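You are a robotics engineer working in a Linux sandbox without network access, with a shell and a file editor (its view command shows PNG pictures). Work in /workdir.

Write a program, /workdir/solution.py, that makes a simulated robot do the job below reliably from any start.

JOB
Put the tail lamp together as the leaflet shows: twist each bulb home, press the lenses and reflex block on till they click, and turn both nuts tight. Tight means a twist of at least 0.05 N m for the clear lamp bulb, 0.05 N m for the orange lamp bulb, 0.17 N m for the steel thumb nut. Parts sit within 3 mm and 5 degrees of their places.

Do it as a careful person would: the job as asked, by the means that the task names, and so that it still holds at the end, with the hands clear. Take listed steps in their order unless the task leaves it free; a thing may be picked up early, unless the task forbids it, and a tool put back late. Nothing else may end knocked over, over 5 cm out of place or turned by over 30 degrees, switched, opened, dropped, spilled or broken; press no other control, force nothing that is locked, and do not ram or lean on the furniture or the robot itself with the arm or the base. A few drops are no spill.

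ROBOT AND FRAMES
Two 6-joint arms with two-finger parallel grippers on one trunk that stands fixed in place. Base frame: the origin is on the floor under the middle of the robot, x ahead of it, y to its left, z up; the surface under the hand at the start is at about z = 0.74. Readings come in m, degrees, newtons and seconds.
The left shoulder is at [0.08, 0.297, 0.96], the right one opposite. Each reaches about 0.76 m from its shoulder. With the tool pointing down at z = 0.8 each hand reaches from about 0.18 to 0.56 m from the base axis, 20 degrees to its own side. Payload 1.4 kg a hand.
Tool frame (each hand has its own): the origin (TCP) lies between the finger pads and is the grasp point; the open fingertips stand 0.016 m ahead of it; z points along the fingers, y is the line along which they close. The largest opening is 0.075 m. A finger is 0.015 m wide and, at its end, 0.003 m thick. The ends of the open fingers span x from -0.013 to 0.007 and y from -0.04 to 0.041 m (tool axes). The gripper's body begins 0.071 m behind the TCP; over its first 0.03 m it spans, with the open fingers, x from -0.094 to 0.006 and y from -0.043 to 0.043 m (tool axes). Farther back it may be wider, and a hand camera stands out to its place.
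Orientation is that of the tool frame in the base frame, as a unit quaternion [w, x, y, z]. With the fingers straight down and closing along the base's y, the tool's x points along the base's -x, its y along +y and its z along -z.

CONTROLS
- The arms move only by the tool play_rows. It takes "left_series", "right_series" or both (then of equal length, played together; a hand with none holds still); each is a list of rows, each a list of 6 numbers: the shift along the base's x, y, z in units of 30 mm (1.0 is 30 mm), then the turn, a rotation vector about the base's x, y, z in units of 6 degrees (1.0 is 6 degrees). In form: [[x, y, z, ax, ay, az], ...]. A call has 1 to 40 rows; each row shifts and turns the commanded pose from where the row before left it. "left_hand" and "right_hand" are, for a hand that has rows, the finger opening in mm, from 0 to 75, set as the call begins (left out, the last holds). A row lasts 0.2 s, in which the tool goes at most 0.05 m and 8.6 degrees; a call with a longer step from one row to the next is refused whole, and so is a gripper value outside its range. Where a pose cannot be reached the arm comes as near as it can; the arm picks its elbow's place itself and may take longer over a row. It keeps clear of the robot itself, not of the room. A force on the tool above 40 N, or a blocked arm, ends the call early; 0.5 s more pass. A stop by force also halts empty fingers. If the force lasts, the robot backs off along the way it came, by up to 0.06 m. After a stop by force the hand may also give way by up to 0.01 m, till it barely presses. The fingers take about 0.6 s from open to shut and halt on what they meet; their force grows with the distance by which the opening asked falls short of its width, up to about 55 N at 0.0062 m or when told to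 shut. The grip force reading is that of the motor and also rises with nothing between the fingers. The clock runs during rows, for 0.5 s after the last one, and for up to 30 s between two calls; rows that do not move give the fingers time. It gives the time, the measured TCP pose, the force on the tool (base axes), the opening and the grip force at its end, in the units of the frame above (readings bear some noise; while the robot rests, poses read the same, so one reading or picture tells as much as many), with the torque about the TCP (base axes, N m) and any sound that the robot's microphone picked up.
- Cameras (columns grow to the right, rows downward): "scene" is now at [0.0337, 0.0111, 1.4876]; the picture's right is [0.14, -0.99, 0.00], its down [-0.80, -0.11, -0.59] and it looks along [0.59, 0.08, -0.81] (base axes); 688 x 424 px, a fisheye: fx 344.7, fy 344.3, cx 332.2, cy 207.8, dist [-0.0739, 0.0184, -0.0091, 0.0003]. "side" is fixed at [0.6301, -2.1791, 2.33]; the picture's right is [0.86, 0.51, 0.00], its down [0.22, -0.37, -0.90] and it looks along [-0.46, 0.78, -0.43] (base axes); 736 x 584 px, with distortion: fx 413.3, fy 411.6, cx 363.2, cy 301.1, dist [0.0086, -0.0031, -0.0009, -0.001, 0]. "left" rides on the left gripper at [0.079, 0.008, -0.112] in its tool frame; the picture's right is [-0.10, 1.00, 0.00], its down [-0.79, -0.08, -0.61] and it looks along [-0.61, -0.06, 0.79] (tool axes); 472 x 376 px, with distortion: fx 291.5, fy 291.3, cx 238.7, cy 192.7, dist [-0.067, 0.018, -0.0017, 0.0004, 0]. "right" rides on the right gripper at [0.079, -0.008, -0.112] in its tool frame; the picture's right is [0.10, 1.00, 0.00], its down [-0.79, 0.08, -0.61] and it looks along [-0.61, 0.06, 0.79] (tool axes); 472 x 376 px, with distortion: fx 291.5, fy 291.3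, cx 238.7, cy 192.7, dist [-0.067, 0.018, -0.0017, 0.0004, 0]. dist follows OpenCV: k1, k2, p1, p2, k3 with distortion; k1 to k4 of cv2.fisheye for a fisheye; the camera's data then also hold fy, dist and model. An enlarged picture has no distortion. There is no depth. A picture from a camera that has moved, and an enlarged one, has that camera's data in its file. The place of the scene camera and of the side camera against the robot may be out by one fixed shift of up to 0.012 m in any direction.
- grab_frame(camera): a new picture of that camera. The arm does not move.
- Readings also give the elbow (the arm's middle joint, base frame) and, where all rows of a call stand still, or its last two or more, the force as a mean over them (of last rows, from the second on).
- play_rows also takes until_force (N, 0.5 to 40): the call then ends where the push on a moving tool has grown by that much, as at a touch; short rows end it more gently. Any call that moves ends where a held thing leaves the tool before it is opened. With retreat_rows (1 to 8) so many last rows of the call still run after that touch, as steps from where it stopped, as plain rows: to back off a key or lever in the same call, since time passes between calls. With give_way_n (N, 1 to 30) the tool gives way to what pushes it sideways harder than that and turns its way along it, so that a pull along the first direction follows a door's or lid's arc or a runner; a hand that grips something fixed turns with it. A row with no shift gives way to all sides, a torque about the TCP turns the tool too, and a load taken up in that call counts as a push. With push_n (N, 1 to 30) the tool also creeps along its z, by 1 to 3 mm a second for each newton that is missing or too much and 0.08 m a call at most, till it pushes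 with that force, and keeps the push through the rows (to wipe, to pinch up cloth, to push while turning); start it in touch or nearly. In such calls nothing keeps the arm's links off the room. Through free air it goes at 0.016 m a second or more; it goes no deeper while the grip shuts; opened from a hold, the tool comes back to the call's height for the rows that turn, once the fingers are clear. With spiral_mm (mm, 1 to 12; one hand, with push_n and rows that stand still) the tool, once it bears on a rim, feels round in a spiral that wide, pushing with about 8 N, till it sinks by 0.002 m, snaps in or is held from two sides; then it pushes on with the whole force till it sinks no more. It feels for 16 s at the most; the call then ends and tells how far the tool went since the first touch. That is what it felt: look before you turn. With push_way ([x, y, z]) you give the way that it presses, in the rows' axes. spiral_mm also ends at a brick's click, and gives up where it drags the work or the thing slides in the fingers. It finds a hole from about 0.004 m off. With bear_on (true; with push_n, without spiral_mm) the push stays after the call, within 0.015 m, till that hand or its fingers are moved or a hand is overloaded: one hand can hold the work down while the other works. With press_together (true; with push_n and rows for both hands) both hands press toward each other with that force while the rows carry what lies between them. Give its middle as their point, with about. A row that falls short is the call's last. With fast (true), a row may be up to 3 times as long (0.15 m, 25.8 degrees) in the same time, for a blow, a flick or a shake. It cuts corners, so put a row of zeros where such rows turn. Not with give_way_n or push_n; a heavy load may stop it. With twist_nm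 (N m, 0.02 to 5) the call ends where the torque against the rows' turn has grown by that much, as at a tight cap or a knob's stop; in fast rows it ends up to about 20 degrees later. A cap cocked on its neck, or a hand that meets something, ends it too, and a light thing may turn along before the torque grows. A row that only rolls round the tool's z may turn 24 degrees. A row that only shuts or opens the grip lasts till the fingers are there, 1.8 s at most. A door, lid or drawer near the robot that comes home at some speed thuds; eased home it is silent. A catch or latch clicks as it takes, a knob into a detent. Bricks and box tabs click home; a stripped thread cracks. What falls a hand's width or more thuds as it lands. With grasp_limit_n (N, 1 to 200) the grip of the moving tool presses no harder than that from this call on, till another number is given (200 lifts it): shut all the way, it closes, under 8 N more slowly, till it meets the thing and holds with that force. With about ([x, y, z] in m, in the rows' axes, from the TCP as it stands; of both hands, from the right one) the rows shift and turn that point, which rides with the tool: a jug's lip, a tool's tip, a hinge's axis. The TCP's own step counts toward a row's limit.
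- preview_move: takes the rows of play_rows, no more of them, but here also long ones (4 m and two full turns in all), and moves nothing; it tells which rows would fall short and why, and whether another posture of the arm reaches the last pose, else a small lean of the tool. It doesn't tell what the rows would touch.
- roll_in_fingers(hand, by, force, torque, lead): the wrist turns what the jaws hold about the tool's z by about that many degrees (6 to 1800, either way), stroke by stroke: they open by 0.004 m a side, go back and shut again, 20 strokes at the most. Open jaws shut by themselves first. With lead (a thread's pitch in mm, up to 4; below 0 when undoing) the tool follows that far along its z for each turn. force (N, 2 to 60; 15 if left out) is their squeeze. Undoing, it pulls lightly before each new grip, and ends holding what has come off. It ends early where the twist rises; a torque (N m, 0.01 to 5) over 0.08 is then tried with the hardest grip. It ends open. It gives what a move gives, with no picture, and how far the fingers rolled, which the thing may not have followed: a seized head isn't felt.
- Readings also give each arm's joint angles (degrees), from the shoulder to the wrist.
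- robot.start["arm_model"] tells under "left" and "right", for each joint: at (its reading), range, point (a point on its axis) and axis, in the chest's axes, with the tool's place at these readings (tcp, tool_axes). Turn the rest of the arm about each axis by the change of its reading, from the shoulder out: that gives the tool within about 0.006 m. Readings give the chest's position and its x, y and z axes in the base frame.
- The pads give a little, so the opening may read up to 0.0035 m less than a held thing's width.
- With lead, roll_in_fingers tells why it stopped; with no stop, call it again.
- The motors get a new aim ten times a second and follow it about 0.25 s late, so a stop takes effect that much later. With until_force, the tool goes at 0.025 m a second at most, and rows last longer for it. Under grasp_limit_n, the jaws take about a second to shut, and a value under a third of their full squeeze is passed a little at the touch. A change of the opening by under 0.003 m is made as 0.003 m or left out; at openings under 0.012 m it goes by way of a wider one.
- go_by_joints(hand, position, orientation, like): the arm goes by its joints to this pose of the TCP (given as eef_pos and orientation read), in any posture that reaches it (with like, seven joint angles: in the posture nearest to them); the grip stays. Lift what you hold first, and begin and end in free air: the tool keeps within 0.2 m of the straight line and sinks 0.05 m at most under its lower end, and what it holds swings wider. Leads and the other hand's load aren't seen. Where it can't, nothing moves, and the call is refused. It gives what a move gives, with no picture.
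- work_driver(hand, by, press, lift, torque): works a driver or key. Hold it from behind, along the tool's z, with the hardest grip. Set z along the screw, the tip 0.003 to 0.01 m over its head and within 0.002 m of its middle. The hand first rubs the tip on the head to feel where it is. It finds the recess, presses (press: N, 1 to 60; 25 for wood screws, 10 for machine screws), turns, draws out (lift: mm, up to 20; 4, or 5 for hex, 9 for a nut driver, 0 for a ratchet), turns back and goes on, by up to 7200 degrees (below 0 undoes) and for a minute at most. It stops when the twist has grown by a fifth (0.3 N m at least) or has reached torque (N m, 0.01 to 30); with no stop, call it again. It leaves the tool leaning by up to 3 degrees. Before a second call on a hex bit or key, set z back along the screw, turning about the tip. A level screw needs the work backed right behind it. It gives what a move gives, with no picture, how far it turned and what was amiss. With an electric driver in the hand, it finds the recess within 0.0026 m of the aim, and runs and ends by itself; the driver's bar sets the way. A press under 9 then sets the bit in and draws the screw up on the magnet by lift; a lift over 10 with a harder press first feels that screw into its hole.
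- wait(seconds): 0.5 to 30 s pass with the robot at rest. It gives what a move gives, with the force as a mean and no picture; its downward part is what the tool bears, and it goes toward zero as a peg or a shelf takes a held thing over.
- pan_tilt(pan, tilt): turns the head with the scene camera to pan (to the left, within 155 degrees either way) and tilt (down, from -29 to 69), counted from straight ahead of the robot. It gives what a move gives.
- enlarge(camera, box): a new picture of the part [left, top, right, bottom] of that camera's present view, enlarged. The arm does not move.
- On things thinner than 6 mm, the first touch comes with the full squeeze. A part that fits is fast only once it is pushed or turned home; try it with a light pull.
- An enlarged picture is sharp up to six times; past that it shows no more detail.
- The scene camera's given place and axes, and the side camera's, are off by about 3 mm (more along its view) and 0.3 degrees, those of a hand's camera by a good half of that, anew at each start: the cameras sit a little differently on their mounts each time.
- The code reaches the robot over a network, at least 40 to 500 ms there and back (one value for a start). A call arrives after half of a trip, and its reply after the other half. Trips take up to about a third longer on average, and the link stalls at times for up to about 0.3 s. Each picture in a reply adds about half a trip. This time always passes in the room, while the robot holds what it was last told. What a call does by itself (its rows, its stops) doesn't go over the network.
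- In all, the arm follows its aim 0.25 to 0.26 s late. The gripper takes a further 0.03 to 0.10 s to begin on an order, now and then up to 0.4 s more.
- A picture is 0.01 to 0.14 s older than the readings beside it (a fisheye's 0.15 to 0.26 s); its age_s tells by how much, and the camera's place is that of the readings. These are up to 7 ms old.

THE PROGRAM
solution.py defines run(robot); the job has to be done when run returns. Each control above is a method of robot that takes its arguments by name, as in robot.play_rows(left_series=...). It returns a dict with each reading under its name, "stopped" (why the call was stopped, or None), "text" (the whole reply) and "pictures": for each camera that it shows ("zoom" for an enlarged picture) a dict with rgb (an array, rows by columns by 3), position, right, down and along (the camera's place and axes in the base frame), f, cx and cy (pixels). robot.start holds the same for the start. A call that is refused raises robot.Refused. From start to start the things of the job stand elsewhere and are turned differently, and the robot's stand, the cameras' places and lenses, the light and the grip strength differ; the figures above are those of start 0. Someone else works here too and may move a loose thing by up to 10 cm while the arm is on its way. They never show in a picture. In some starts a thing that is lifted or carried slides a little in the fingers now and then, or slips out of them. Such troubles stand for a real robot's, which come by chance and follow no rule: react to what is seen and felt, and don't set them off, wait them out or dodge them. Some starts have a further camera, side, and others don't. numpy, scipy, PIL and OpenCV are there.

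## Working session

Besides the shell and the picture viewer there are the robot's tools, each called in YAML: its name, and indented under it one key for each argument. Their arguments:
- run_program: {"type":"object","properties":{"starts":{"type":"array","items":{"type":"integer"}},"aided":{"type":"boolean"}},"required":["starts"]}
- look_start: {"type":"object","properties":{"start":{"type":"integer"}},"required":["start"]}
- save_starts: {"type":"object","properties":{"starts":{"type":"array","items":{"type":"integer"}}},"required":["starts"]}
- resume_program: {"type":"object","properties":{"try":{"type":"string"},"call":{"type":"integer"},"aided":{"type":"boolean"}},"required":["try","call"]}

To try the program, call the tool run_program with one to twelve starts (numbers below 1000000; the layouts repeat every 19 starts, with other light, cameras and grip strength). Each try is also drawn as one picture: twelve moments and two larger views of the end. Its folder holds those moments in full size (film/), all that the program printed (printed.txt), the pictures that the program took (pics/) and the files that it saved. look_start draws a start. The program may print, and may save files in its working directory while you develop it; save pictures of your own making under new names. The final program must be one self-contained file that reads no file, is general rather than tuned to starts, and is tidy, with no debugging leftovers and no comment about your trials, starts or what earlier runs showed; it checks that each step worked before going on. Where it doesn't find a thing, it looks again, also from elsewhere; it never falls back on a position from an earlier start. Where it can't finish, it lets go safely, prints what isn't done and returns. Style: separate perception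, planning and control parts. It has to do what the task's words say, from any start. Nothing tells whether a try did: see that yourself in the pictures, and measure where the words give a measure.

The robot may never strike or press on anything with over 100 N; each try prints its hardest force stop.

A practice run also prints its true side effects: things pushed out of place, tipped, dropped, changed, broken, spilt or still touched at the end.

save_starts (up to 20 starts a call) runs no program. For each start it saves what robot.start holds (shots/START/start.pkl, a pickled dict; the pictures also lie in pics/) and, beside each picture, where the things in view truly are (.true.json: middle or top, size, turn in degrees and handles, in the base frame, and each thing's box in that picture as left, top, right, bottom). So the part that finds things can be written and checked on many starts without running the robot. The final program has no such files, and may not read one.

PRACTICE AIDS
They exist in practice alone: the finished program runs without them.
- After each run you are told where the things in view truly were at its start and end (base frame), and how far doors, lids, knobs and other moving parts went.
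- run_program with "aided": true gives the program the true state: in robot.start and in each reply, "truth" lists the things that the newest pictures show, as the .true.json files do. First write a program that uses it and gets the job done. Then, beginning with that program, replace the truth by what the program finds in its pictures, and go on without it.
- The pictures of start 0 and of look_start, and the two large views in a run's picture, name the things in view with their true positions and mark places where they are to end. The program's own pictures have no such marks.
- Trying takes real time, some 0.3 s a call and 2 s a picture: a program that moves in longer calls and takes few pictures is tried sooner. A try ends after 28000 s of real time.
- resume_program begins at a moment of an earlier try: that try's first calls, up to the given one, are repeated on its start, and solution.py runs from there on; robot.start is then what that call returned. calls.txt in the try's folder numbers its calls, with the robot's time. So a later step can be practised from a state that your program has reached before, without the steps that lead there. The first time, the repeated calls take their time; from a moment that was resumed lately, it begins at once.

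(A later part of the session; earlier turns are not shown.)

```bash
cd /workdir && cat src/d_vision.py src/e_survey.py
```

```text
# =============================================================================
# Perception: pictures, and laying the shapes' edges onto them
# =============================================================================

OPPONENTS = np.array([[1 / 3, 1 / 3, 1 / 3], [0.6, -0.6, 0.0], [0.4, 0.4, -0.8]], np.float32)
PLAIN_EDGE = 0.02       # the contrast at which an edge is as likely as not
EDGE_NOISE = 1.5        # pixels, for each point of an edge


class View:
    """A picture without distortion, and the pose of its camera (axes: right, down, along)."""

    def __init__(self, picture, frame):
        self.rgb, self.frame = picture["rgb"], frame
        self.focal, self.centre = picture["f"], np.array([picture["cx"], picture["cy"]])
        self.size = np.array(self.rgb.shape[1::-1])
        self.smooth = cv2.GaussianBlur(self.rgb.astype(np.float32), (0, 0), 0.7)

    @property
    def eye(self):
        return self.frame[:3, 3]

    def project(self, points):
        local = carry(inverse(self.frame), points)
        depth = np.maximum(local[..., 2], 1e-4)
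        return self.centre + self.focal * local[..., :2] / depth[..., None], depth

    def contains(self, pixels, border=3):
        return np.all((pixels > border) & (pixels < self.size - 1 - border), axis=-1)

    def may_show(self, thing):
        pixel, depth = self.project(thing.middle)
        return depth < thing.shape.radius or self.contains(pixel, -1.5 * self.focal * thing.shape.radius / depth)

    def colours(self, pixels):
        return cv2.remap(self.smooth, pixels.astype(np.float32), None, cv2.INTER_LINEAR,
                         borderMode=cv2.BORDER_REPLICATE)

    def contrast(self, pixels, normals, reach):
        """Edge strength at whole steps from -reach to reach along each normal."""
        lines = pixels[:, None] + np.arange(-reach - 1, reach + 2)[:, None] * normals[:, None]
        along = normals[:, None, ::-1] * [1.3, -1.3]
        colour = (self.colours(lines - along) + self.colours(lines) + self.colours(lines + along)) / 3
        slope = (colour[:, 2:] - colour[:, :-2]) @ OPPONENTS.T / 2
        level = cv2.blur(colour.mean(-1), (15, 1))[:, 1:-1]
        return np.linalg.norm(slope, axis=-1) / (level + 30)


class Outline:
    """The edge points that some things, each carried by a motion, should show in a view."""

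    def __init__(self, view, things, screens=(), motions=None, spacing=3.0):
        self.view, self.things, self.motions = view, things, motions or [np.eye(4)] * len(things)
        placed = [thing.at(motion @ thing.frame) for thing, motion in zip(things, self.motions)]
        rows = [np.zeros((0, 8))]
        for index, thing in enumerate(placed):
            if not view.may_show(thing):
                continue
            points, normals, weights, lengths = thing.shape.contours(carry(inverse(thing.frame), view.eye))
            points, normals = carry(thing.frame, points), normals @ thing.frame[:3, :3].T
            pixels, depth = view.project(points)
            steps = np.cumsum(np.minimum(lengths * view.focal / depth / spacing, 1))
            keep = (np.diff(np.floor(steps), prepend=0) > 0) & view.contains(pixels) & (depth > 0.03)
            row = np.column_stack([points, normals, weights, np.full(len(points), index)])[keep]
            rows.append(row[~thing.hides(view.eye, row[:, :3], -0.8 * MM)])
        rows = np.vstack(rows)
        for index, thing in enumerate([*placed, *screens]):
            rows = rows[~thing.hides(view.eye, rows[:, :3], thing.swell, among=rows[:, 7] != index)]
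        self.points, self.planes, self.weights = rows[:, :3], rows[:, 3:6], rows[:, 6]
        self.owners = rows[:, 7].astype(int)
        flat = self.planes @ view.frame[:3, :2]
        self.normals = flat / np.linalg.norm(flat, axis=1, keepdims=True)
        self.scale = view.focal / view.project(self.points)[1] / np.linalg.norm(flat, axis=1)

    def jacobian(self, pivot):
        """Pixels that each point moves across its edge for a small shift and turn about the pivot."""
        return np.hstack([self.planes, np.cross(self.points - pivot, self.planes)]) * self.scale[:, None]

    def contrast(self, reach, motions=None):
        """Edge strength across each point, with the things carried by other motions if these are given."""
        points = self.points
        if motions:
            steps = np.array([new @ inverse(old) for new, old in zip(motions, self.motions)])[self.owners]
            points = np.einsum("nij,nj->ni", steps[:, :3, :3], points) + steps[:, :3, 3]
        return self.view.contrast(self.view.project(points)[0], self.normals, reach)


def spread(shift, angle, axes=None):
    """Covariance of a pose from the deviations of its shift and turn, along these axes."""
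    basis = np.kron(np.eye(2), np.eye(3) if axes is None else axes)
    return basis @ np.diag(np.r_[np.ones(3) * shift, np.ones(3) * angle] ** 2) @ basis.T


def small_motion(step, pivot):
    return shifted(turned(np.eye(4), step[3:], pivot), step[:3])


def edge_peaks(contrast):
    """How sure an edge is at each inner step of the profiles (0 to 1), and its exact place."""
    before, here, after = contrast[:, :-2], contrast[:, 1:-1], contrast[:, 2:]
    sure = np.where((here >= before) & (here > after), here ** 2 / (here ** 2 + PLAIN_EDGE ** 2), 0)
    reach = here.shape[1] // 2
    fraction = 0.5 * (after - before) / np.maximum(2 * here - before - after, 1e-6)
    return sure, np.arange(-reach, reach + 1) + np.clip(fraction, -0.5, 0.5)


class Leeway:
    """How some things may lie otherwise than thought: the covariance of their common motion about a pivot.

    A fit leaves the motion that it found in state, in deviations of that covariance."""

    def __init__(self, things, pivot, covariance):
        values, vectors = np.linalg.eigh(covariance)
        free = values > 1e-12
        self.things, self.pivot = things, np.array(pivot)
        self.root = vectors[:, free] * np.sqrt(values[free])
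        self.state = np.zeros(free.sum())

    @property
    def motion(self):
        return small_motion(self.root @ self.state, self.pivot)

    @property
    def surprise(self):
        return np.linalg.norm(self.state)

    def jacobian(self, outline):
        moved = np.array([thing in self.things for thing in outline.things])
        return outline.jacobian(self.pivot) * moved[outline.owners, None]

    def apply(self):
        for thing in self.things:
            thing.frame = self.motion @ thing.frame


def sliding(things, shift, angle):
    """Leeway of things that stay level."""
    return Leeway(things, things[0].middle, spread([shift, shift, 0], [0, 0, angle]))


@dataclass
class Fit:
    information: np.ndarray     # what the picture tells about the motion of the first leeway
    matched: dict               # for each thing, the weight of the edge points found
    expected: dict              # and of those looked for

    def sought(self, things=None):
        return sum(self.expected.get(thing, 0) for thing in things or self.expected)

    def support(self, things=None):
        return sum(self.matched.get(thing, 0) for thing in things or self.expected) / (self.sought(things) + 2)


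def coarse_step(outline, leeway):
    """The best of many motions within a leeway."""
    moves, count = leeway.jacobian(outline) @ leeway.root, len(leeway.state)
    some = np.flatnonzero(moves.any(1))
    if len(some) < 8:
        return np.zeros(count)
    some = some[::len(some) // 300 + 1]
    moves, weights = moves[some].astype(np.float32), outline.weights[some] / outline.weights[some].sum()
    reach = int(np.clip(3 * np.percentile(np.linalg.norm(moves, axis=1), 80) + 3, 5, 70))
    sure = edge_peaks(outline.contrast(reach + 1)[some])[0] ** 2
    sizes, modes = np.linalg.eigh(moves.T @ (moves * weights[:, None]))
    sizes = np.sqrt(np.maximum(sizes, 1e-6))
    random = np.random.default_rng(0)
    best, width, starts = np.zeros((1, count)), 1.3 * sizes.max(), np.arange(len(moves)) * sure.shape[1]
    while True:
        blur = max(width / 4, 1.0)
        kernel = np.exp(-0.5 * (np.arange(-int(3 * blur), int(3 * blur) + 1) / blur) ** 2)
        padded = np.pad(sure, ((0, 0), (len(kernel) // 2,) * 2))
        soft = np.max([padded[:, i:i + sure.shape[1]] * k for i, k in enumerate(kernel)], axis=0)
        soft[:, [0, -1]] = 0
        noise = random.normal(size=(250 * count, count)) * np.minimum(width / sizes, 1.3 if len(best) == 1 else 0.5)
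        tries = np.vstack([best, best[random.integers(len(best), size=len(noise))] + noise @ modes.T])
        columns = np.clip(tries.astype(np.float32) @ moves.T + reach + 0.5, 0, 2 * reach).astype(np.int32)
        score = soft.ravel()[columns + starts] @ weights - 0.004 * np.sum(tries ** 2, 1)
        best = tries[np.argsort(-score)[:25]]
        if width < 2:
            return best[0]
        width /= 2


def align(view, things, screens, leeways, searches=1):
    """Uses the leeways to lay the things' edges onto those in the view; screens only hide.

    The first few leeways are searched widely, one after the other; the rest only follow near edges."""
    def motions():
        found = [(leeway.things, leeway.motion) for leeway in leeways]
        return [functools.reduce(np.matmul, [motion for moved, motion in found if thing in moved], np.eye(4))
                for thing in things]

    outline = Outline(view, things, screens, motions())
    for leeway in leeways[:searches]:
        leeway.state = leeway.state + coarse_step(outline, leeway)
        outline = Outline(view, things, screens, motions())
    if len(outline.points) < 8:
        return Fit(np.zeros((6, 6)), {}, {})
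    moves = np.hstack([leeway.jacobian(outline) @ leeway.root for leeway in leeways])
    ends = np.cumsum([len(leeway.state) for leeway in leeways])
    rows = np.arange(len(moves))
    for width in (3.0, 2.2, 1.6, 1.2, 0.9, 0.9, 0.9):
        contrast = outline.contrast(8, motions())
        sure, places = edge_peaks(contrast)
        choice = (sure * np.sqrt(contrast[:, 1:-1]) * np.exp(-0.5 * (places / (1.3 * width)) ** 2)).argmax(1)
        sure, offsets = sure[rows, choice], places[rows, choice]
        state, change = np.concatenate([leeway.state for leeway in leeways]), np.zeros(ends[-1])
        for _ in range(3):
            trust = outline.weights * sure * np.exp(-0.5 * ((offsets - moves @ change) / width) ** 2) / EDGE_NOISE ** 2
            change = np.linalg.solve(moves.T @ (moves * trust[:, None]) + np.eye(ends[-1]),
                                     moves.T @ (trust * offsets) - state)
        for leeway, part in zip(leeways, np.split(state + change, ends[:-1])):
            leeway.state = part

    first, others = (part * np.sqrt(trust)[:, None] for part in (leeways[0].jacobian(outline), moves[:, ends[0]:]))
    shared = others.T @ first
    information = first.T @ first - shared.T @ np.linalg.solve(others.T @ others + np.eye(len(shared)), shared)
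    found = outline.weights * np.minimum(sure / 0.4, 1) ** 2 * (np.abs(offsets - moves @ change) < 1.3)
    return Fit(information, *(dict(zip(things, np.bincount(outline.owners, weights, len(things))))
                              for weights in (found, outline.weights)))
# =============================================================================
# Perception: finding things on the table
# =============================================================================

# Kind and colour of all there is to find, the plainest first.
INVENTORY = ([("plate", "grey"), ("rim", "grey"), ("lens", "red"), ("lens", "red"), ("lens", "orange"),
              ("block", "red"), ("lens", "clear")] + [("reflector", "grey")] * 4
             + [("rack", "wood"), ("bulb", "orange")] + [("bulb", "clear")] * 3 + [("nut", "grey")] * 2)

# How each kind can lie: its tilt about its y axis, and the headings to try, in degrees.
LIES = {"plate": [(0, range(0, 360, 3))], "rim": [(0, range(0, 360, 3))], "rack": [(0, range(0, 180, 4))],
        "lens": [(0, range(0, 90, 6))], "block": [(0, range(0, 180, 8))],
        "reflector": [(0, [0])], "bulb": [(BULB_TILT, range(0, 360, 12))], "nut": [(0, [0])]}

SURE = 0.52      # the score from which on a thing counts as seen


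def ramp(values, low, high):
    return np.clip((values - low) / (high - low), 0, 1)


def disc(radius):
    return cv2.getStructuringElement(cv2.MORPH_ELLIPSE, (2 * int(radius) + 1,) * 2)


class Chart(View):
    """Pictures from one eye, joined into a view straight down on which a pixel is a millimetre of table."""

    DIRECTIONS = 8

    def __init__(self, views, low, high):
        eye, axes = views[0].eye, np.array([-EY, -EX, -EZ]).T
        size = tuple(np.round(np.subtract(high, low) / MM).astype(int)[::-1])
        focal, centre = (eye[2] - TABLE) / MM, ((high - eye[:2]) / MM)[::-1]
        total = np.zeros((*size[::-1], 4), np.float32)
        for view in views:
            to_chart, to_view = (np.array([[f, 0, c[0]], [0, f, c[1]], [0, 0, 1]])
                                 for f, c in ((focal, centre), (view.focal, view.centre)))
            weight = np.outer(*(ramp(np.minimum(np.arange(n), np.arange(n)[::-1]), 0, 40) for n in view.size[::-1]))
            weight = weight * (view.focal / focal) ** 4
            total += cv2.warpPerspective(np.dstack([view.rgb * weight[..., None], weight]).astype(np.float32),
                                         to_chart @ axes.T @ view.frame[:3, :3] @ np.linalg.inv(to_view), size)
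        super().__init__({"rgb": total[..., :3] / (total[..., 3:] + 1e-12), "f": focal, "cx": centre[0],
                          "cy": centre[1]}, pose(eye, axes))
        self.tints = self._tints()

    def _tints(self):
        """How well each pixel has each colour, judged against the table's own."""
        logs = np.log(cv2.GaussianBlur(self.rgb, (0, 0), 1.2) + 6)
        red, blue, light = logs[..., 0] - logs[..., 1], logs[..., 2] - logs[..., 1], logs[..., 1]
        tan = ((red - blue > 0.12) & (red > -0.06) & (red < 0.25) & (light > np.log(80)))[::5, ::5]
        red, blue, light = (layer - (np.median(layer[::5, ::5][tan]) if tan.any() else 0)
                            for layer in (red, blue, light))
        grey = ramp(blue - red, 0.05, 0.14) * (red < 0.03) * (light > -2.6)
        return {"table": (np.abs(red) < 0.05) & (np.abs(blue) < 0.07) & (light > -0.9), "grey": grey,
                "clear": grey * ramp(light, -0.8, -0.5), "pale": grey * (light > -0.25),
                "red": ramp(red, 0.2, 0.4) * (blue > -0.22 * red),
                "orange": ramp(red, 0.2, 0.33) * (blue < -0.22 * red),
                "brass": ramp(-blue, 0.15, 0.4) * ramp(red + 0.3 * blue, 0.1, 0.0) * ramp(red, 0.4, 0.3),
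                "wood": ramp(red - blue, 0.08, 0.18) * ramp(red - blue, 0.9, 0.6) * (blue < -0.03)}

    def on_table(self, pixels, height=0.0):
        """The places at some height over the table that these pixels show."""
        scale = (self.eye[2] - TABLE - height) / self.focal
        return self.eye[:2] + (self.centre - pixels)[..., ::-1] * scale

    def silhouette(self, things):
        mask = np.zeros(self.size[::-1], np.uint8)
        for thing in things:
            for solid in thing.shape.solids:
                pixels = self.project(carry(thing.frame, solid.corners))[0]
                cv2.fillConvexPoly(mask, cv2.convexHull(pixels.clip(-9999, 9999).round().astype(np.int32)), 1)
        return mask

    def region(self, outline):
        """Mask of an outline on the table."""
        pixels = self.project(np.column_stack([outline, np.full(len(outline), TABLE)]))[0]
        return cv2.fillPoly(np.zeros(self.size[::-1], np.uint8), [pixels.round().astype(np.int32)], 1)

    def _largest_outline(self, mask):
        outlines = cv2.findContours(mask, cv2.RETR_EXTERNAL, cv2.CHAIN_APPROX_SIMPLE)[0]
        return self.on_table(cv2.convexHull(max(outlines, key=cv2.contourArea))[:, 0]) if outlines else None

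    def table_outline(self):
        return self._largest_outline(cv2.morphologyEx(self.tints["table"].astype(np.uint8), cv2.MORPH_OPEN, disc(4)))

    def leaflet_outline(self, table):
        """The part of the table that the leaflet covers: a pale patch wider than any part."""
        pale = self.region(table) & (self.tints["pale"] > 0.5)
        pale = cv2.morphologyEx(cv2.morphologyEx(pale, cv2.MORPH_CLOSE, disc(3)), cv2.MORPH_OPEN, disc(4))
        covered = self.region(table) & ~cv2.morphologyEx(self.tints["table"].astype(np.uint8), cv2.MORPH_OPEN, disc(3))
        core = cv2.distanceTransform(covered, cv2.DIST_L2, 3) > 55
        near = cv2.distanceTransform((~(core & (pale > 0))).astype(np.uint8), cv2.DIST_L2, 3) < 85
        return self._largest_outline(pale & near)

    def edges(self):
        """For each direction of the normal, how sure an edge is at or next to each pixel."""
        mixed = self.smooth @ OPPONENTS.T
        level = cv2.blur(mixed[..., 0], (15, 15)) + 30
        across, down = (cv2.Sobel(mixed, cv2.CV_32F, *order, scale=1 / 8) for order in ((1, 0), (0, 1)))
        xx, xy, yy = (np.einsum("ijk,ijk->ij", a, b) for a, b in ((across, across), (across, down), (down, down)))
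        strength = np.hypot(xx - yy, 2 * xy) + 1e-9
        sure = strength / (strength + (1.5 * PLAIN_EDGE * level) ** 2)
        angles = np.arange(self.DIRECTIONS, dtype=np.float32) * 2 * np.pi / self.DIRECTIONS
        layers = (sure * ramp(((xx - yy) * np.cos(a) + 2 * xy * np.sin(a)) / strength, 0.4, 0.85) for a in angles)
        return [cv2.GaussianBlur(cv2.dilate(layer, disc(1)), (0, 0), 1.0) for layer in layers]


class Finder:
    """Looks for things in a chart, on the table and outside of what the known things cover."""

    BORDER = 300

    def __init__(self, chart, table, leaflet, known):
        self.chart, self.known = chart, list(known)
        self.area = chart.region(table) > (0 if leaflet is None else cv2.dilate(chart.region(leaflet), disc(3)))

    def edges(self):
        return [np.pad(layer, self.BORDER) for layer in self.chart.edges]

    def find(self, kind, colour, hints=()):
        """The likeliest such thing and how sure it is (0 to 1); hints are further poses to try."""
        thing = Thing(kind, SHAPES[kind], np.eye(4), colour=colour)
        free = self.area & (cv2.dilate(self.chart.silhouette(self.known), disc(2)) == 0)
        tints = {name: np.pad(self.chart.tints[name] * free, self.BORDER) for name in {colour, "brass"}}
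        guesses = [self._match(thing.at(frame), tints, reach)
                   for frame, reach in self._proposals(thing, self.chart.tints[colour] * free)]
        frames = [frame for _, frame in sorted(guesses, key=lambda guess: -guess[0])[:5]]
        found = [(other, self.confirm([other])) for other in map(thing.at, [*frames, *hints])]
        return max(found, key=lambda pair: pair[1], default=(thing, 0.0))

    def _proposals(self, thing, tint):
        """Poses near the blobs of the right colour and size, and how many pixels to search around each."""
        small = cv2.resize(tint.astype(np.float32), None, fx=0.25, fy=0.25, interpolation=cv2.INTER_AREA)
        length, width = np.ptp(thing.shape.corners, axis=0)[:2] / MM / 4
        for tilt, headings in LIES[thing.kind]:
            turns = [turn(EZ * angle * DEG) @ turn(EY * tilt * DEG) for angle in headings]
            height = carry(resting(thing.shape, turns[0]), thing.shape.middle)[2] - TABLE
            if length > 3 * width:
                peaks = [(*self._peaks(small, self._stencil(thing.shape, rotation), 1)[0], rotation)
                         for rotation in turns]
                peaks = sorted(peaks, key=lambda peak: -peak[0])[:10]
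            else:
                stencil = np.pad(disc(np.sqrt(length * width) / 2), 4)
                peaks = [(*peak, rotation) for peak in self._peaks(small, stencil, 5) for rotation in turns]
            for score, pixel, rotation in peaks:
                if score > 0.12:
                    yield resting(thing.shape, rotation, self.chart.on_table(pixel * 4 + 1.5, height)), \
                        int(14 + height / MM)

    @staticmethod
    def _stencil(shape, rotation):
        half = int(shape.radius / MM / 4) + 4
        stencil = np.zeros((2 * half + 1,) * 2, np.uint8)
        for solid in shape.solids:
            pixels = half - ((solid.corners - shape.middle) @ rotation.T)[:, 1::-1] / MM / 4
            cv2.fillConvexPoly(stencil, cv2.convexHull(pixels.round().astype(np.int32)), 1)
        return stencil

    @staticmethod
    def _peaks(tint, stencil, count):
        """Where a colour best fills a stencil and leaves its surroundings free."""
        around = cv2.dilate(stencil, disc(4)) - cv2.dilate(stencil, disc(1))
        scores = cv2.filter2D(tint, -1, stencil / stencil.sum() - 0.8 * around / around.sum(),
                              borderType=cv2.BORDER_CONSTANT)
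        peaks = []
        for _ in range(count):
            _, score, _, pixel = cv2.minMaxLoc(scores)
            peaks.append((score, np.array(pixel)))
            cv2.circle(scores, pixel, len(stencil) // 2 - 1, -1, -1)
        return peaks

    def _colour_spots(self, thing):
        """Pixels within a thing's picture, by the colour that they should have."""
        spots = {}
        for index, solid in enumerate(thing.shape.solids):
            corners = solid.corners[::len(solid.corners) // 12 + 1]
            points = np.vstack([solid.middle + share * (corners - solid.middle) for share in (0.4, 0.8)])
            name = "brass" if (thing.kind, index) == ("bulb", 0) else thing.colour
            spots.setdefault(name, []).extend(self.chart.project(carry(thing.frame, points))[0])
        return spots

    def _gather(self, layers, pixels, weights, reach):
        """The weighted mean of these layers at these pixels, for each common shift within reach."""
        total = np.zeros((2 * reach + 1,) * 2, np.float32)
        corners = (np.round(pixels).astype(int) + self.BORDER - reach).clip(0, self.chart.size + self.BORDER)
        for layer, (u, v), weight in zip(layers, corners.tolist(), weights):
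            total += layer[v:v + 2 * reach + 1, u:u + 2 * reach + 1] * weight
        return total / max(sum(weights), 1)

    def _match(self, thing, tints, reach):
        """The best score of a thing shifted within reach, and its pose there."""
        outline = Outline(self.chart, [thing], spacing=max(thing.shape.radius / MM / 12, 4))
        ways = np.round(np.arctan2(*outline.normals.T[::-1]) / np.pi * Chart.DIRECTIONS).astype(int)
        score = self._gather([self.edges[way % Chart.DIRECTIONS] for way in ways],
                             self.chart.project(outline.points)[0], outline.weights.tolist(), reach)
        score += 0.4 * np.mean([self._gather(itertools.repeat(tints[name]), pixels, [1] * len(pixels), reach)
                                for name, pixels in self._colour_spots(thing).items()], axis=0)
        _, best, _, step = cv2.minMaxLoc(score)
        place = self.chart.on_table(self.chart.project(thing.middle)[0] + step - reach, thing.middle[2] - TABLE)
        return best, shifted(thing.frame, np.r_[place - thing.middle[:2], 0])

    def confirm(self, group):
        """Fits a group of things closely, and tells how sure it is that they are there."""
        first = group[0]
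        ray = np.r_[unit(first.middle - self.chart.eye), 0, 0, 0]
        nearer = Leeway(group, first.middle, np.outer(ray, ray) * (10 * MM) ** 2)
        doubt = max(first.doubt, 2 * MM)
        slide = sliding(group, doubt, 2 * doubt / first.shape.radius)
        fit = align(self.chart, group, [thing for thing in self.known if thing not in group], [slide, nearer])
        if fit.support() > SURE:
            slide.apply()
        return fit.support() * (min(self.colour_share(first) / 0.45, 1) if len(group) == 1 else 1)

    def colour_share(self, thing):
        """How much of a thing's picture has the right colour and belongs to no like-coloured known thing."""
        taken = self.chart.silhouette([other for other in self.known if other is not thing
                                       and (other.kind != "rack" or thing.kind != "bulb")])
        shares = []
        for name, pixels in self._colour_spots(thing).items():
            u, v = np.clip(np.round(pixels).astype(int), 0, self.chart.size - 1).T
            shares.append(np.mean(self.chart.tints[name][v, u] * (self.area[v, u] > taken[v, u])))
        return min(shares)
```

```bash
cd /workdir && cat src/f_bench.py src/h_arm.py
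```

```text
# =============================================================================
# Planning: what is where, and what goes where
# =============================================================================


@dataclass(frozen=True)
class Levels:
    """Heights of a part's foot on its way into a seat."""
    entry: float        # where it is lined up, above all that stands around
    mouths: tuple       # where it can catch
    release: float      # where the hand lets go
    rest: float         # where it then lies
    home: float         # where it is once it is fast

    @staticmethod
    def of(entry, mouths, release, rest, home):
        return Levels(entry * MM, tuple(mouth * MM for mouth in mouths), release * MM, rest * MM, home * MM)


LEVELS = {"reflector": Levels.of(56, [SOCKET_TOP + 1.5], *[REFLECTOR_FOOT] * 3),
          "bulb": Levels.of(56, [SOCKET_TOP], BULB_FOOT, BULB_FOOT, BULB_FOOT - 2),
          "lens": Levels.of(80, [REFLECTOR_FOOT + 23, BOSS_TOP + 1.2], PLATE_TOP + 1.5, PLATE_TOP + 1.5, PLATE_TOP),
          "block": Levels.of(62, [BOSS_TOP + 1.2], PLATE_TOP + 1.5, PLATE_TOP + 1.5, PLATE_TOP),
          "rim": Levels.of(90, [PLATE_TOP + 58], PLATE_TOP + 29, PLATE_TOP, PLATE_TOP),
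          "nut": Levels.of(60, [STUD_TOP + 1.3], STUD_TOP - 6, STUD_TOP - 6, PLATE_TOP + RIM_TOP + 0.5)}


@dataclass(eq=False)
class Seat:
    """A part's place on the plate or in the rack."""
    name: str
    kind: str
    colour: str
    x: float
    levels: Levels
    base: str = "plate"
    thing: Thing = None
    fast: bool = False
    clicked: bool = False


def lamp_steps():
    """The leaflet's steps in their order; the seats of one step may be filled in any order."""
    def seats(kind, places):
        return [Seat(f"{name} {kind}", kind, colour, x * MM, LEVELS[kind]) for name, x, colour in places]

    def bays(*colours):
        return [place for place in zip(("STOP", "TURN", "BACK", "TAIL"), BAYS, colours) if place[2]]

    return [seats("reflector", bays(*["grey"] * 4)),
            seats("bulb", bays(None, "orange", None, None)),
            seats("bulb", bays("clear", None, "clear", "clear")),
            seats("lens", bays(None, "orange", "clear", None)),     # inner ones first, for the fingers' sake
            seats("lens", bays("red", None, None, "red")),
            seats("block", [("reflex", BLOCK_BAY, "red")]),
            seats("rim", [("lamp", 0, "grey")]),
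            seats("nut", zip(("left", "right"), STUDS, ["grey"] * 2))]


def rack_seats():
    levels = Levels.of(35, [RACK_TOP], *[RACK_FLOOR] * 3)
    return [Seat("rack's hole", "bulb", "any", x * MM, levels, "rack") for x in RACK_HOLES]


class Bench:
    """All that is known about the table and the things on it."""

    def __init__(self):
        self.things = []
        self.table = self.leaflet = None        # outlines on the table's plane
        self.steps = lamp_steps()

    @property
    def seats(self):
        return [seat for step in self.steps for seat in step]

    def first(self, kind):
        return next((thing for thing in self.things if thing.kind == kind), None)

    @property
    def plate(self):
        return self.first("plate")

    @property
    def fitted(self):
        return [seat.thing for seat in self.seats if seat.thing]

    @property
    def lamp(self):
        return [self.plate] + self.fitted if self.plate else []

    @property
    def loose(self):
        return [thing for thing in self.things if thing not in self.lamp]

    @property
    def groups(self):
        """The things, gathered into those that move together."""
        return [self.lamp] * bool(self.plate) + [[thing] for thing in self.loose]

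    def missing(self):
        wanted = list(INVENTORY)
        for thing in self.things:
            wanted.remove((thing.kind, thing.colour))
        return wanted

    def place_of(self, seat, height=None):
        """The pose of a part in a seat, by default at the height at which it is let go."""
        return self.first(seat.base).frame @ pose((seat.x, 0, seat.levels.release if height is None else height))

    def free_holes(self):
        return [seat for seat in rack_seats() if self.first("rack")
                and all(np.linalg.norm(thing.position - self.place_of(seat)[:3, 3]) > 12 * MM for thing in self.things)]

    def forget(self, thing):
        self.things.remove(thing)
        for seat in self.seats:
            if seat.thing is thing:
                seat.thing, seat.fast, seat.clicked = None, False, False


class Terrain:
    """How high things stand on each square millimetre, drawn with several margins around them."""

    LOW, SIZE = np.array([-0.45, -1.0]), np.array([1550, 2000])
    MARGINS = (0, 2, 4, 7, 11)
    CHEST = [(-0.2, -0.36), (0.15, -0.36), (0.15, 0.36), (-0.2, 0.36)]

    def __init__(self, bench, without=()):
        blocks = [(205, np.array(self.CHEST))] + ([] if bench.leaflet is None else [(240, bench.leaflet)])
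        for thing in bench.things:
            if thing not in without:
                bodies = [carry(thing.frame, solid.corners) for solid in thing.shape.solids]
                blocks += [((corners[:, 2].max() - TABLE) / MM, corners[:, :2]) for corners in bodies]
        self.heights = np.zeros((len(self.MARGINS), *self.SIZE), np.uint8)
        for top, corners in sorted(blocks, key=lambda block: block[0]):
            outline = cv2.convexHull(np.round((corners - self.LOW)[:, ::-1] / MM * 16).astype(np.int32))
            for layer, margin in zip(self.heights, self.MARGINS):
                cv2.fillConvexPoly(layer, outline, round(top + margin), shift=4)
                if margin:
                    cv2.polylines(layer, [outline], True, round(top + margin), 2 * margin, shift=4)

    def headroom(self, points, levels):
        """How far each point lies above the things, with the margin of its level."""
        cells = np.clip(((points[..., :2] - self.LOW) / MM + 0.5).astype(np.int32), 0, self.SIZE - 1)
        return points[..., 2] - TABLE - self.heights[levels, cells[..., 0], cells[..., 1]] * MM

    def crowding(self, tools, opening, mirror):
        """For each pose of the hand: 0 where it has plenty of room, up to infinity where it touches."""
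        skin, levels = hand_skin(opening, mirror)
        points = skin @ tools[:, :3, :3].transpose(0, 2, 1) + tools[:, None, :3, 3]
        cost = np.where((points[..., 2] < TABLE + (1 + 2.5 * levels) * MM).any(1), np.inf, 0.0)
        for extra, price in enumerate((np.inf, 1.5, 0.7)):
            cost[(self.headroom(points, levels + extra) < 0).any(1)] += price
        return cost

    def blinds(self, tools):
        """For each pose of the hand, whether something stands between its camera and its fingertips."""
        sight = np.linspace([64, 0, -86], [21, 0, -14], 12) * MM
        return (self.headroom(sight @ tools[:, :3, :3].transpose(0, 2, 1) + tools[:, None, :3, 3], 2) < 0).any(1)


@functools.cache
def skin_of(shape, *spacings):
    """Points on each solid of a shape; the last spacing holds for all further solids."""
    return [solid.surface(spacings[min(index, len(spacings) - 1)] * MM) for index, solid in enumerate(shape.solids)]


def hand_skin(opening, mirror):
    """Points on the hand in tool axes, and the level of margin that each needs."""
    groups = [(points + EY * side * opening / 2, int(index > 1)) for side in (-1, 1)
              for index, points in enumerate(skin_of(FINGERS[side], 4, 5, 9, 14))]
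    groups += [(points, 2) for points in skin_of(PALM, 22, 40) + skin_of(BOOMS[mirror], 12, 9)]
    return (np.vstack([points for points, _ in groups]),
            np.concatenate([np.full(len(points), level) for points, level in groups]))
# =============================================================================
# Control: the arms
# =============================================================================


class Mishap(Exception):
    """A step that went otherwise than planned."""


class Link:
    """The line to the robot: keeps the newest readings and what has been heard."""

    def __init__(self, robot):
        self.robot, self.readings, self.heard = robot, dict(robot.start), ""

    def call(self, name, **arguments):
        try:
            reply = getattr(self.robot, name)(**arguments)
        except self.robot.Refused as refusal:
            raise Mishap(f"{name} was refused: {refusal}") from refusal
        self.readings.update(reply)
        self.heard += str(reply.get("heard", ""))
        return reply

    def has_heard(self, sound):
        """Whether there was such a sound since this was last asked."""
        heard, self.heard = sound in self.heard, self.heard.replace(sound, "")
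        return heard


class Calibration:
    """Kalman filter for the way from an arm's readings to where its tool truly is.

    Its state: an offset for each joint, the sag of four joints under their load, the place of the
    arm's root, and a rest that holds only near the posture in which it was seen."""

    REST = np.r_[[0.7 * MM] * 3, [0.2 * DEG] * 3]
    PLAY = 0.8 * MM
    MASSES = (1.2, 0.8, 0.4, 0.8)       # at the elbow, the two wrist joints and in the gripper

    def __init__(self, kinematics):
        self.kinematics = kinematics
        self.state = np.r_[np.zeros(6), np.array([0.05, 0.02, 0.35, 0.05]) * DEG, np.zeros(12)]
        self.covariance = np.diag(np.r_[np.array([0.7, 1.0, 1.0, 2.0, 2.0, 2.0]) * DEG,
                                        np.array([0.04, 0.05, 0.3, 0.3]) * DEG,
                                        [6 * MM] * 2, 3 * MM, [0.3 * DEG] * 3, self.REST] ** 2)
        self.seen_at = np.zeros(6)

    def loads(self, joints):
        tool, points, axes = self.kinematics.chain(joints)
        masses = zip(self.MASSES, (points[2], points[3], points[4], points[5] + 0.07 * tool[:3, 2]), (2, 3, 4, 6))
        moments = sum(mass * (place - points) * (np.arange(6) < count)[:, None] for mass, place, count in masses)
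        return np.sum(axes * np.cross(moments, -9.8 * EZ), axis=1)[1:5]

    def offsets(self, joints):
        return self.state[:6] + np.r_[0, self.state[6:10] * self.loads(joints), 0]

    def nearness(self, joints):
        return np.exp(-np.linalg.norm(joints - self.seen_at) / (60 * DEG))

    @property
    def root(self):
        return small_motion(self.state[10:16], self.kinematics.root)

    def true_pose(self, read):
        joints = self.kinematics.solve(read)[0]
        tool = self.root @ self.kinematics.forward(joints + self.offsets(joints))
        return small_motion(self.state[16:] * self.nearness(joints), tool[:3, 3]) @ tool

    def read_pose(self, tool):
        joints = self.kinematics.solve(inverse(self.root) @ tool)[0]
        rest = self.state[16:] * self.nearness(joints - self.offsets(joints))
        joints = self.kinematics.solve(inverse(self.root) @ small_motion(-rest, tool[:3, 3]) @ tool)[0]
        return self.kinematics.forward(joints - self.offsets(joints - self.offsets(joints)))

    def _sensitivity(self, joints):
        """Moves the filter's rest to this posture; gives the tool's shift and turn for a change of state."""
        keep = np.r_[np.ones(16), np.full(6, 0.97 * self.nearness(joints))]
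        self.state = self.state * np.r_[np.ones(16), np.full(6, self.nearness(joints))]
        self.covariance = (self.covariance * np.outer(keep, keep)
                           + np.diag(np.r_[np.zeros(16), self.REST ** 2] * (1 - keep ** 2)))
        self.seen_at = joints
        true = joints + self.offsets(joints)
        jacobian, root = self.kinematics.jacobian(true), np.eye(6)
        root[:3, 3:] = np.cross(np.eye(3), self.kinematics.forward(true)[:3, 3] - self.kinematics.root).T
        return np.hstack([jacobian, jacobian[:, 1:5] * self.loads(joints), root, np.eye(6)])

    def doubt(self, read):
        """Covariance of the true pose about the TCP, after a move."""
        self.covariance[16:19, 16:19] += np.eye(3) * self.PLAY ** 2
        sensitivity = self._sensitivity(self.kinematics.solve(read)[0])
        return sensitivity @ self.covariance @ sensitivity.T

    def learn(self, read, seen, information):
        """Takes in that the tool was seen at this pose."""
        for final in (False, True):
            sensitivity = self._sensitivity(self.kinematics.solve(read)[0])
            doubt = sensitivity @ self.covariance @ sensitivity.T
            gain = self.covariance @ sensitivity.T @ np.linalg.inv(doubt)
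            self.state = self.state + gain @ np.concatenate(difference(seen, self.true_pose(read)))
            if final:
                left = np.linalg.inv(np.linalg.inv(doubt) + information)
                self.covariance = self.covariance - gain @ (doubt - left) @ gain.T


class Arm:
    """One arm: what it reads, where it truly is, and its plain moves."""

    SLACK = np.array([0.25, 0.42, 0.15, 0.12, 0.18, 0.16]) * DEG     # by which friction makes the joints trail
    BACKLASH = np.array([0.15, 0, 0, 0, 0, 0]) * DEG
    STIFFNESS = np.array([80.0, 80, 80, 10, 10, 10])                 # N m a radian

    def __init__(self, link, side):
        self.link, self.side = link, side
        self.kinematics = Kinematics(side)
        self.mirror = self.kinematics.mirror
        self.calibration = Calibration(self.kinematics)
        self.command = self.measured                        # the pose last sent
        self.aim = self.kinematics.solve(self.command)[0]   # the joints that were meant by it
        self.squeezing = False
        self.held, self.grip = None, None                   # the thing in the fingers, and its pose in tool axes

    def reading(self, name):
        return self.link.readings[f"{self.side}_{name}"]

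    @property
    def measured(self):
        w, x, y, z = self.reading("orientation")
        return pose(self.reading("eef_pos"), Rotation.from_quat([x, y, z, w]).as_matrix())

    @property
    def joints(self):
        """The joints by the motors' readings, less the gears' backlash."""
        motors = self.kinematics.solve(self.measured)[0]
        return np.clip(self.aim, motors - self.BACKLASH, motors + self.BACKLASH)

    @property
    def read(self):
        return self.kinematics.forward(self.joints)

    @property
    def tool(self):
        return self.calibration.true_pose(self.read)

    @property
    def opening(self):
        return self.reading("opening")

    @property
    def lag(self):
        """By how much the hand stays behind its aim in a clockwise turn."""
        return difference(self.read, self.kinematics.forward(self.aim))[1][2]

    def solve(self, tools):
        """Joints and their room for true poses."""
        offsets = self.calibration.offsets(np.array([0, 45, 70, 45, 0, 0]) * DEG)
        return self.kinematics.solve(inverse(self.calibration.root) @ tools, offsets)

    def nearest_joints(self, tool):
        return self.kinematics.within_limits(self.solve(tool)[0], -5 * DEG)

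    def forward(self, joints):
        return self.calibration.root @ self.kinematics.forward(joints)

    def screens(self):
        """The parts of the hand that its own camera sees."""
        tool = self.tool
        return [Thing("hand", FINGERS[side], tool @ pose(EY * side * self.opening / 2), 1.2 * MM)
                for side in (-1, 1)] + [Thing("hand", PALM, tool, 2 * MM)]

    def drive(self, aims, opening=None, pause=1, **options):
        """Leads the joints through these readings, a row each. Tells whether a twist ended the move."""
        rows = []
        for aim in aims:
            aim = self.kinematics.within_limits(aim, 0.5 * DEG)
            command = self.kinematics.forward(aim + self.SLACK * np.clip((aim - self.aim) / (0.02 * DEG), -1, 1))
            shift, angle = difference(command, self.command)
            count = int(max(np.linalg.norm(shift) / 0.049, np.linalg.norm(angle) / (8.5 * DEG))) + 1
            rows += [(np.r_[shift / 0.03, angle / (6 * DEG)] / count).tolist()] * count
            self.command, self.aim = command, aim
        rows += [[0.0] * 6] * pause
        if opening is not None:
            options[f"{self.side}_hand"] = float(np.clip(opening, 0, WIDEST) / MM)
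        for first in range(0, len(rows), 40):
            before = self.opening
            reply = self.link.call("play_rows", **{f"{self.side}_series": rows[first:first + 40]}, **options)
            trouble = reply["stopped"] or ("a pose is out of reach" if "out of reach" in reply["text"] else "")
            if self.held and ("left the tool" in trouble or self.opening < min(before / 2, 8 * MM)):
                trouble, self.held = f"the {self.held.kind} slipped out of the fingers", None
            if trouble:
                self.command, self.aim = self.measured, self.kinematics.solve(self.measured)[0]
                if "torque grew" in trouble:
                    return True
                raise Mishap(trouble)
        return False

    def follow(self, tools, trim=False, **options):
        """Leads the tool through true poses; with trim, the joints' present miss is made up for."""
        miss = self.aim - self.joints if trim else 0
        return self.drive([self.kinematics.solve(self.calibration.read_pose(tool))[0] + miss for tool in tools],
                          **options)

    def creep(self, goal, stride=6 * MM):
        """A short, straight and exact move."""
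        self.follow(straight(self.tool, goal, stride), trim=True)

    def rise(self, height):
        self.follow(straight(self.tool, shifted(self.tool, EZ * height), 10 * MM), pause=0)

    def set_fingers(self, opening, force=200):
        self.squeezing = opening == 0
        self.drive([], opening, pause=2, grasp_limit_n=force)

    def push(self, tools, spot, forces, pause=1):
        """With the tool stopped at a pose, or led through poses, exerts these forces, a row each, with a spot of it."""
        aims = []
        for tool, force in zip(np.broadcast_to(tools, (len(forces), 4, 4)), forces):
            joints = self.kinematics.solve(self.calibration.read_pose(tool))[0]
            wrench = np.r_[force, np.cross(tool[:3, :3] @ spot, force)]
            aims.append(joints + wrench @ self.kinematics.jacobian(joints) / self.STIFFNESS)
        self.drive(aims, pause=pause)
```

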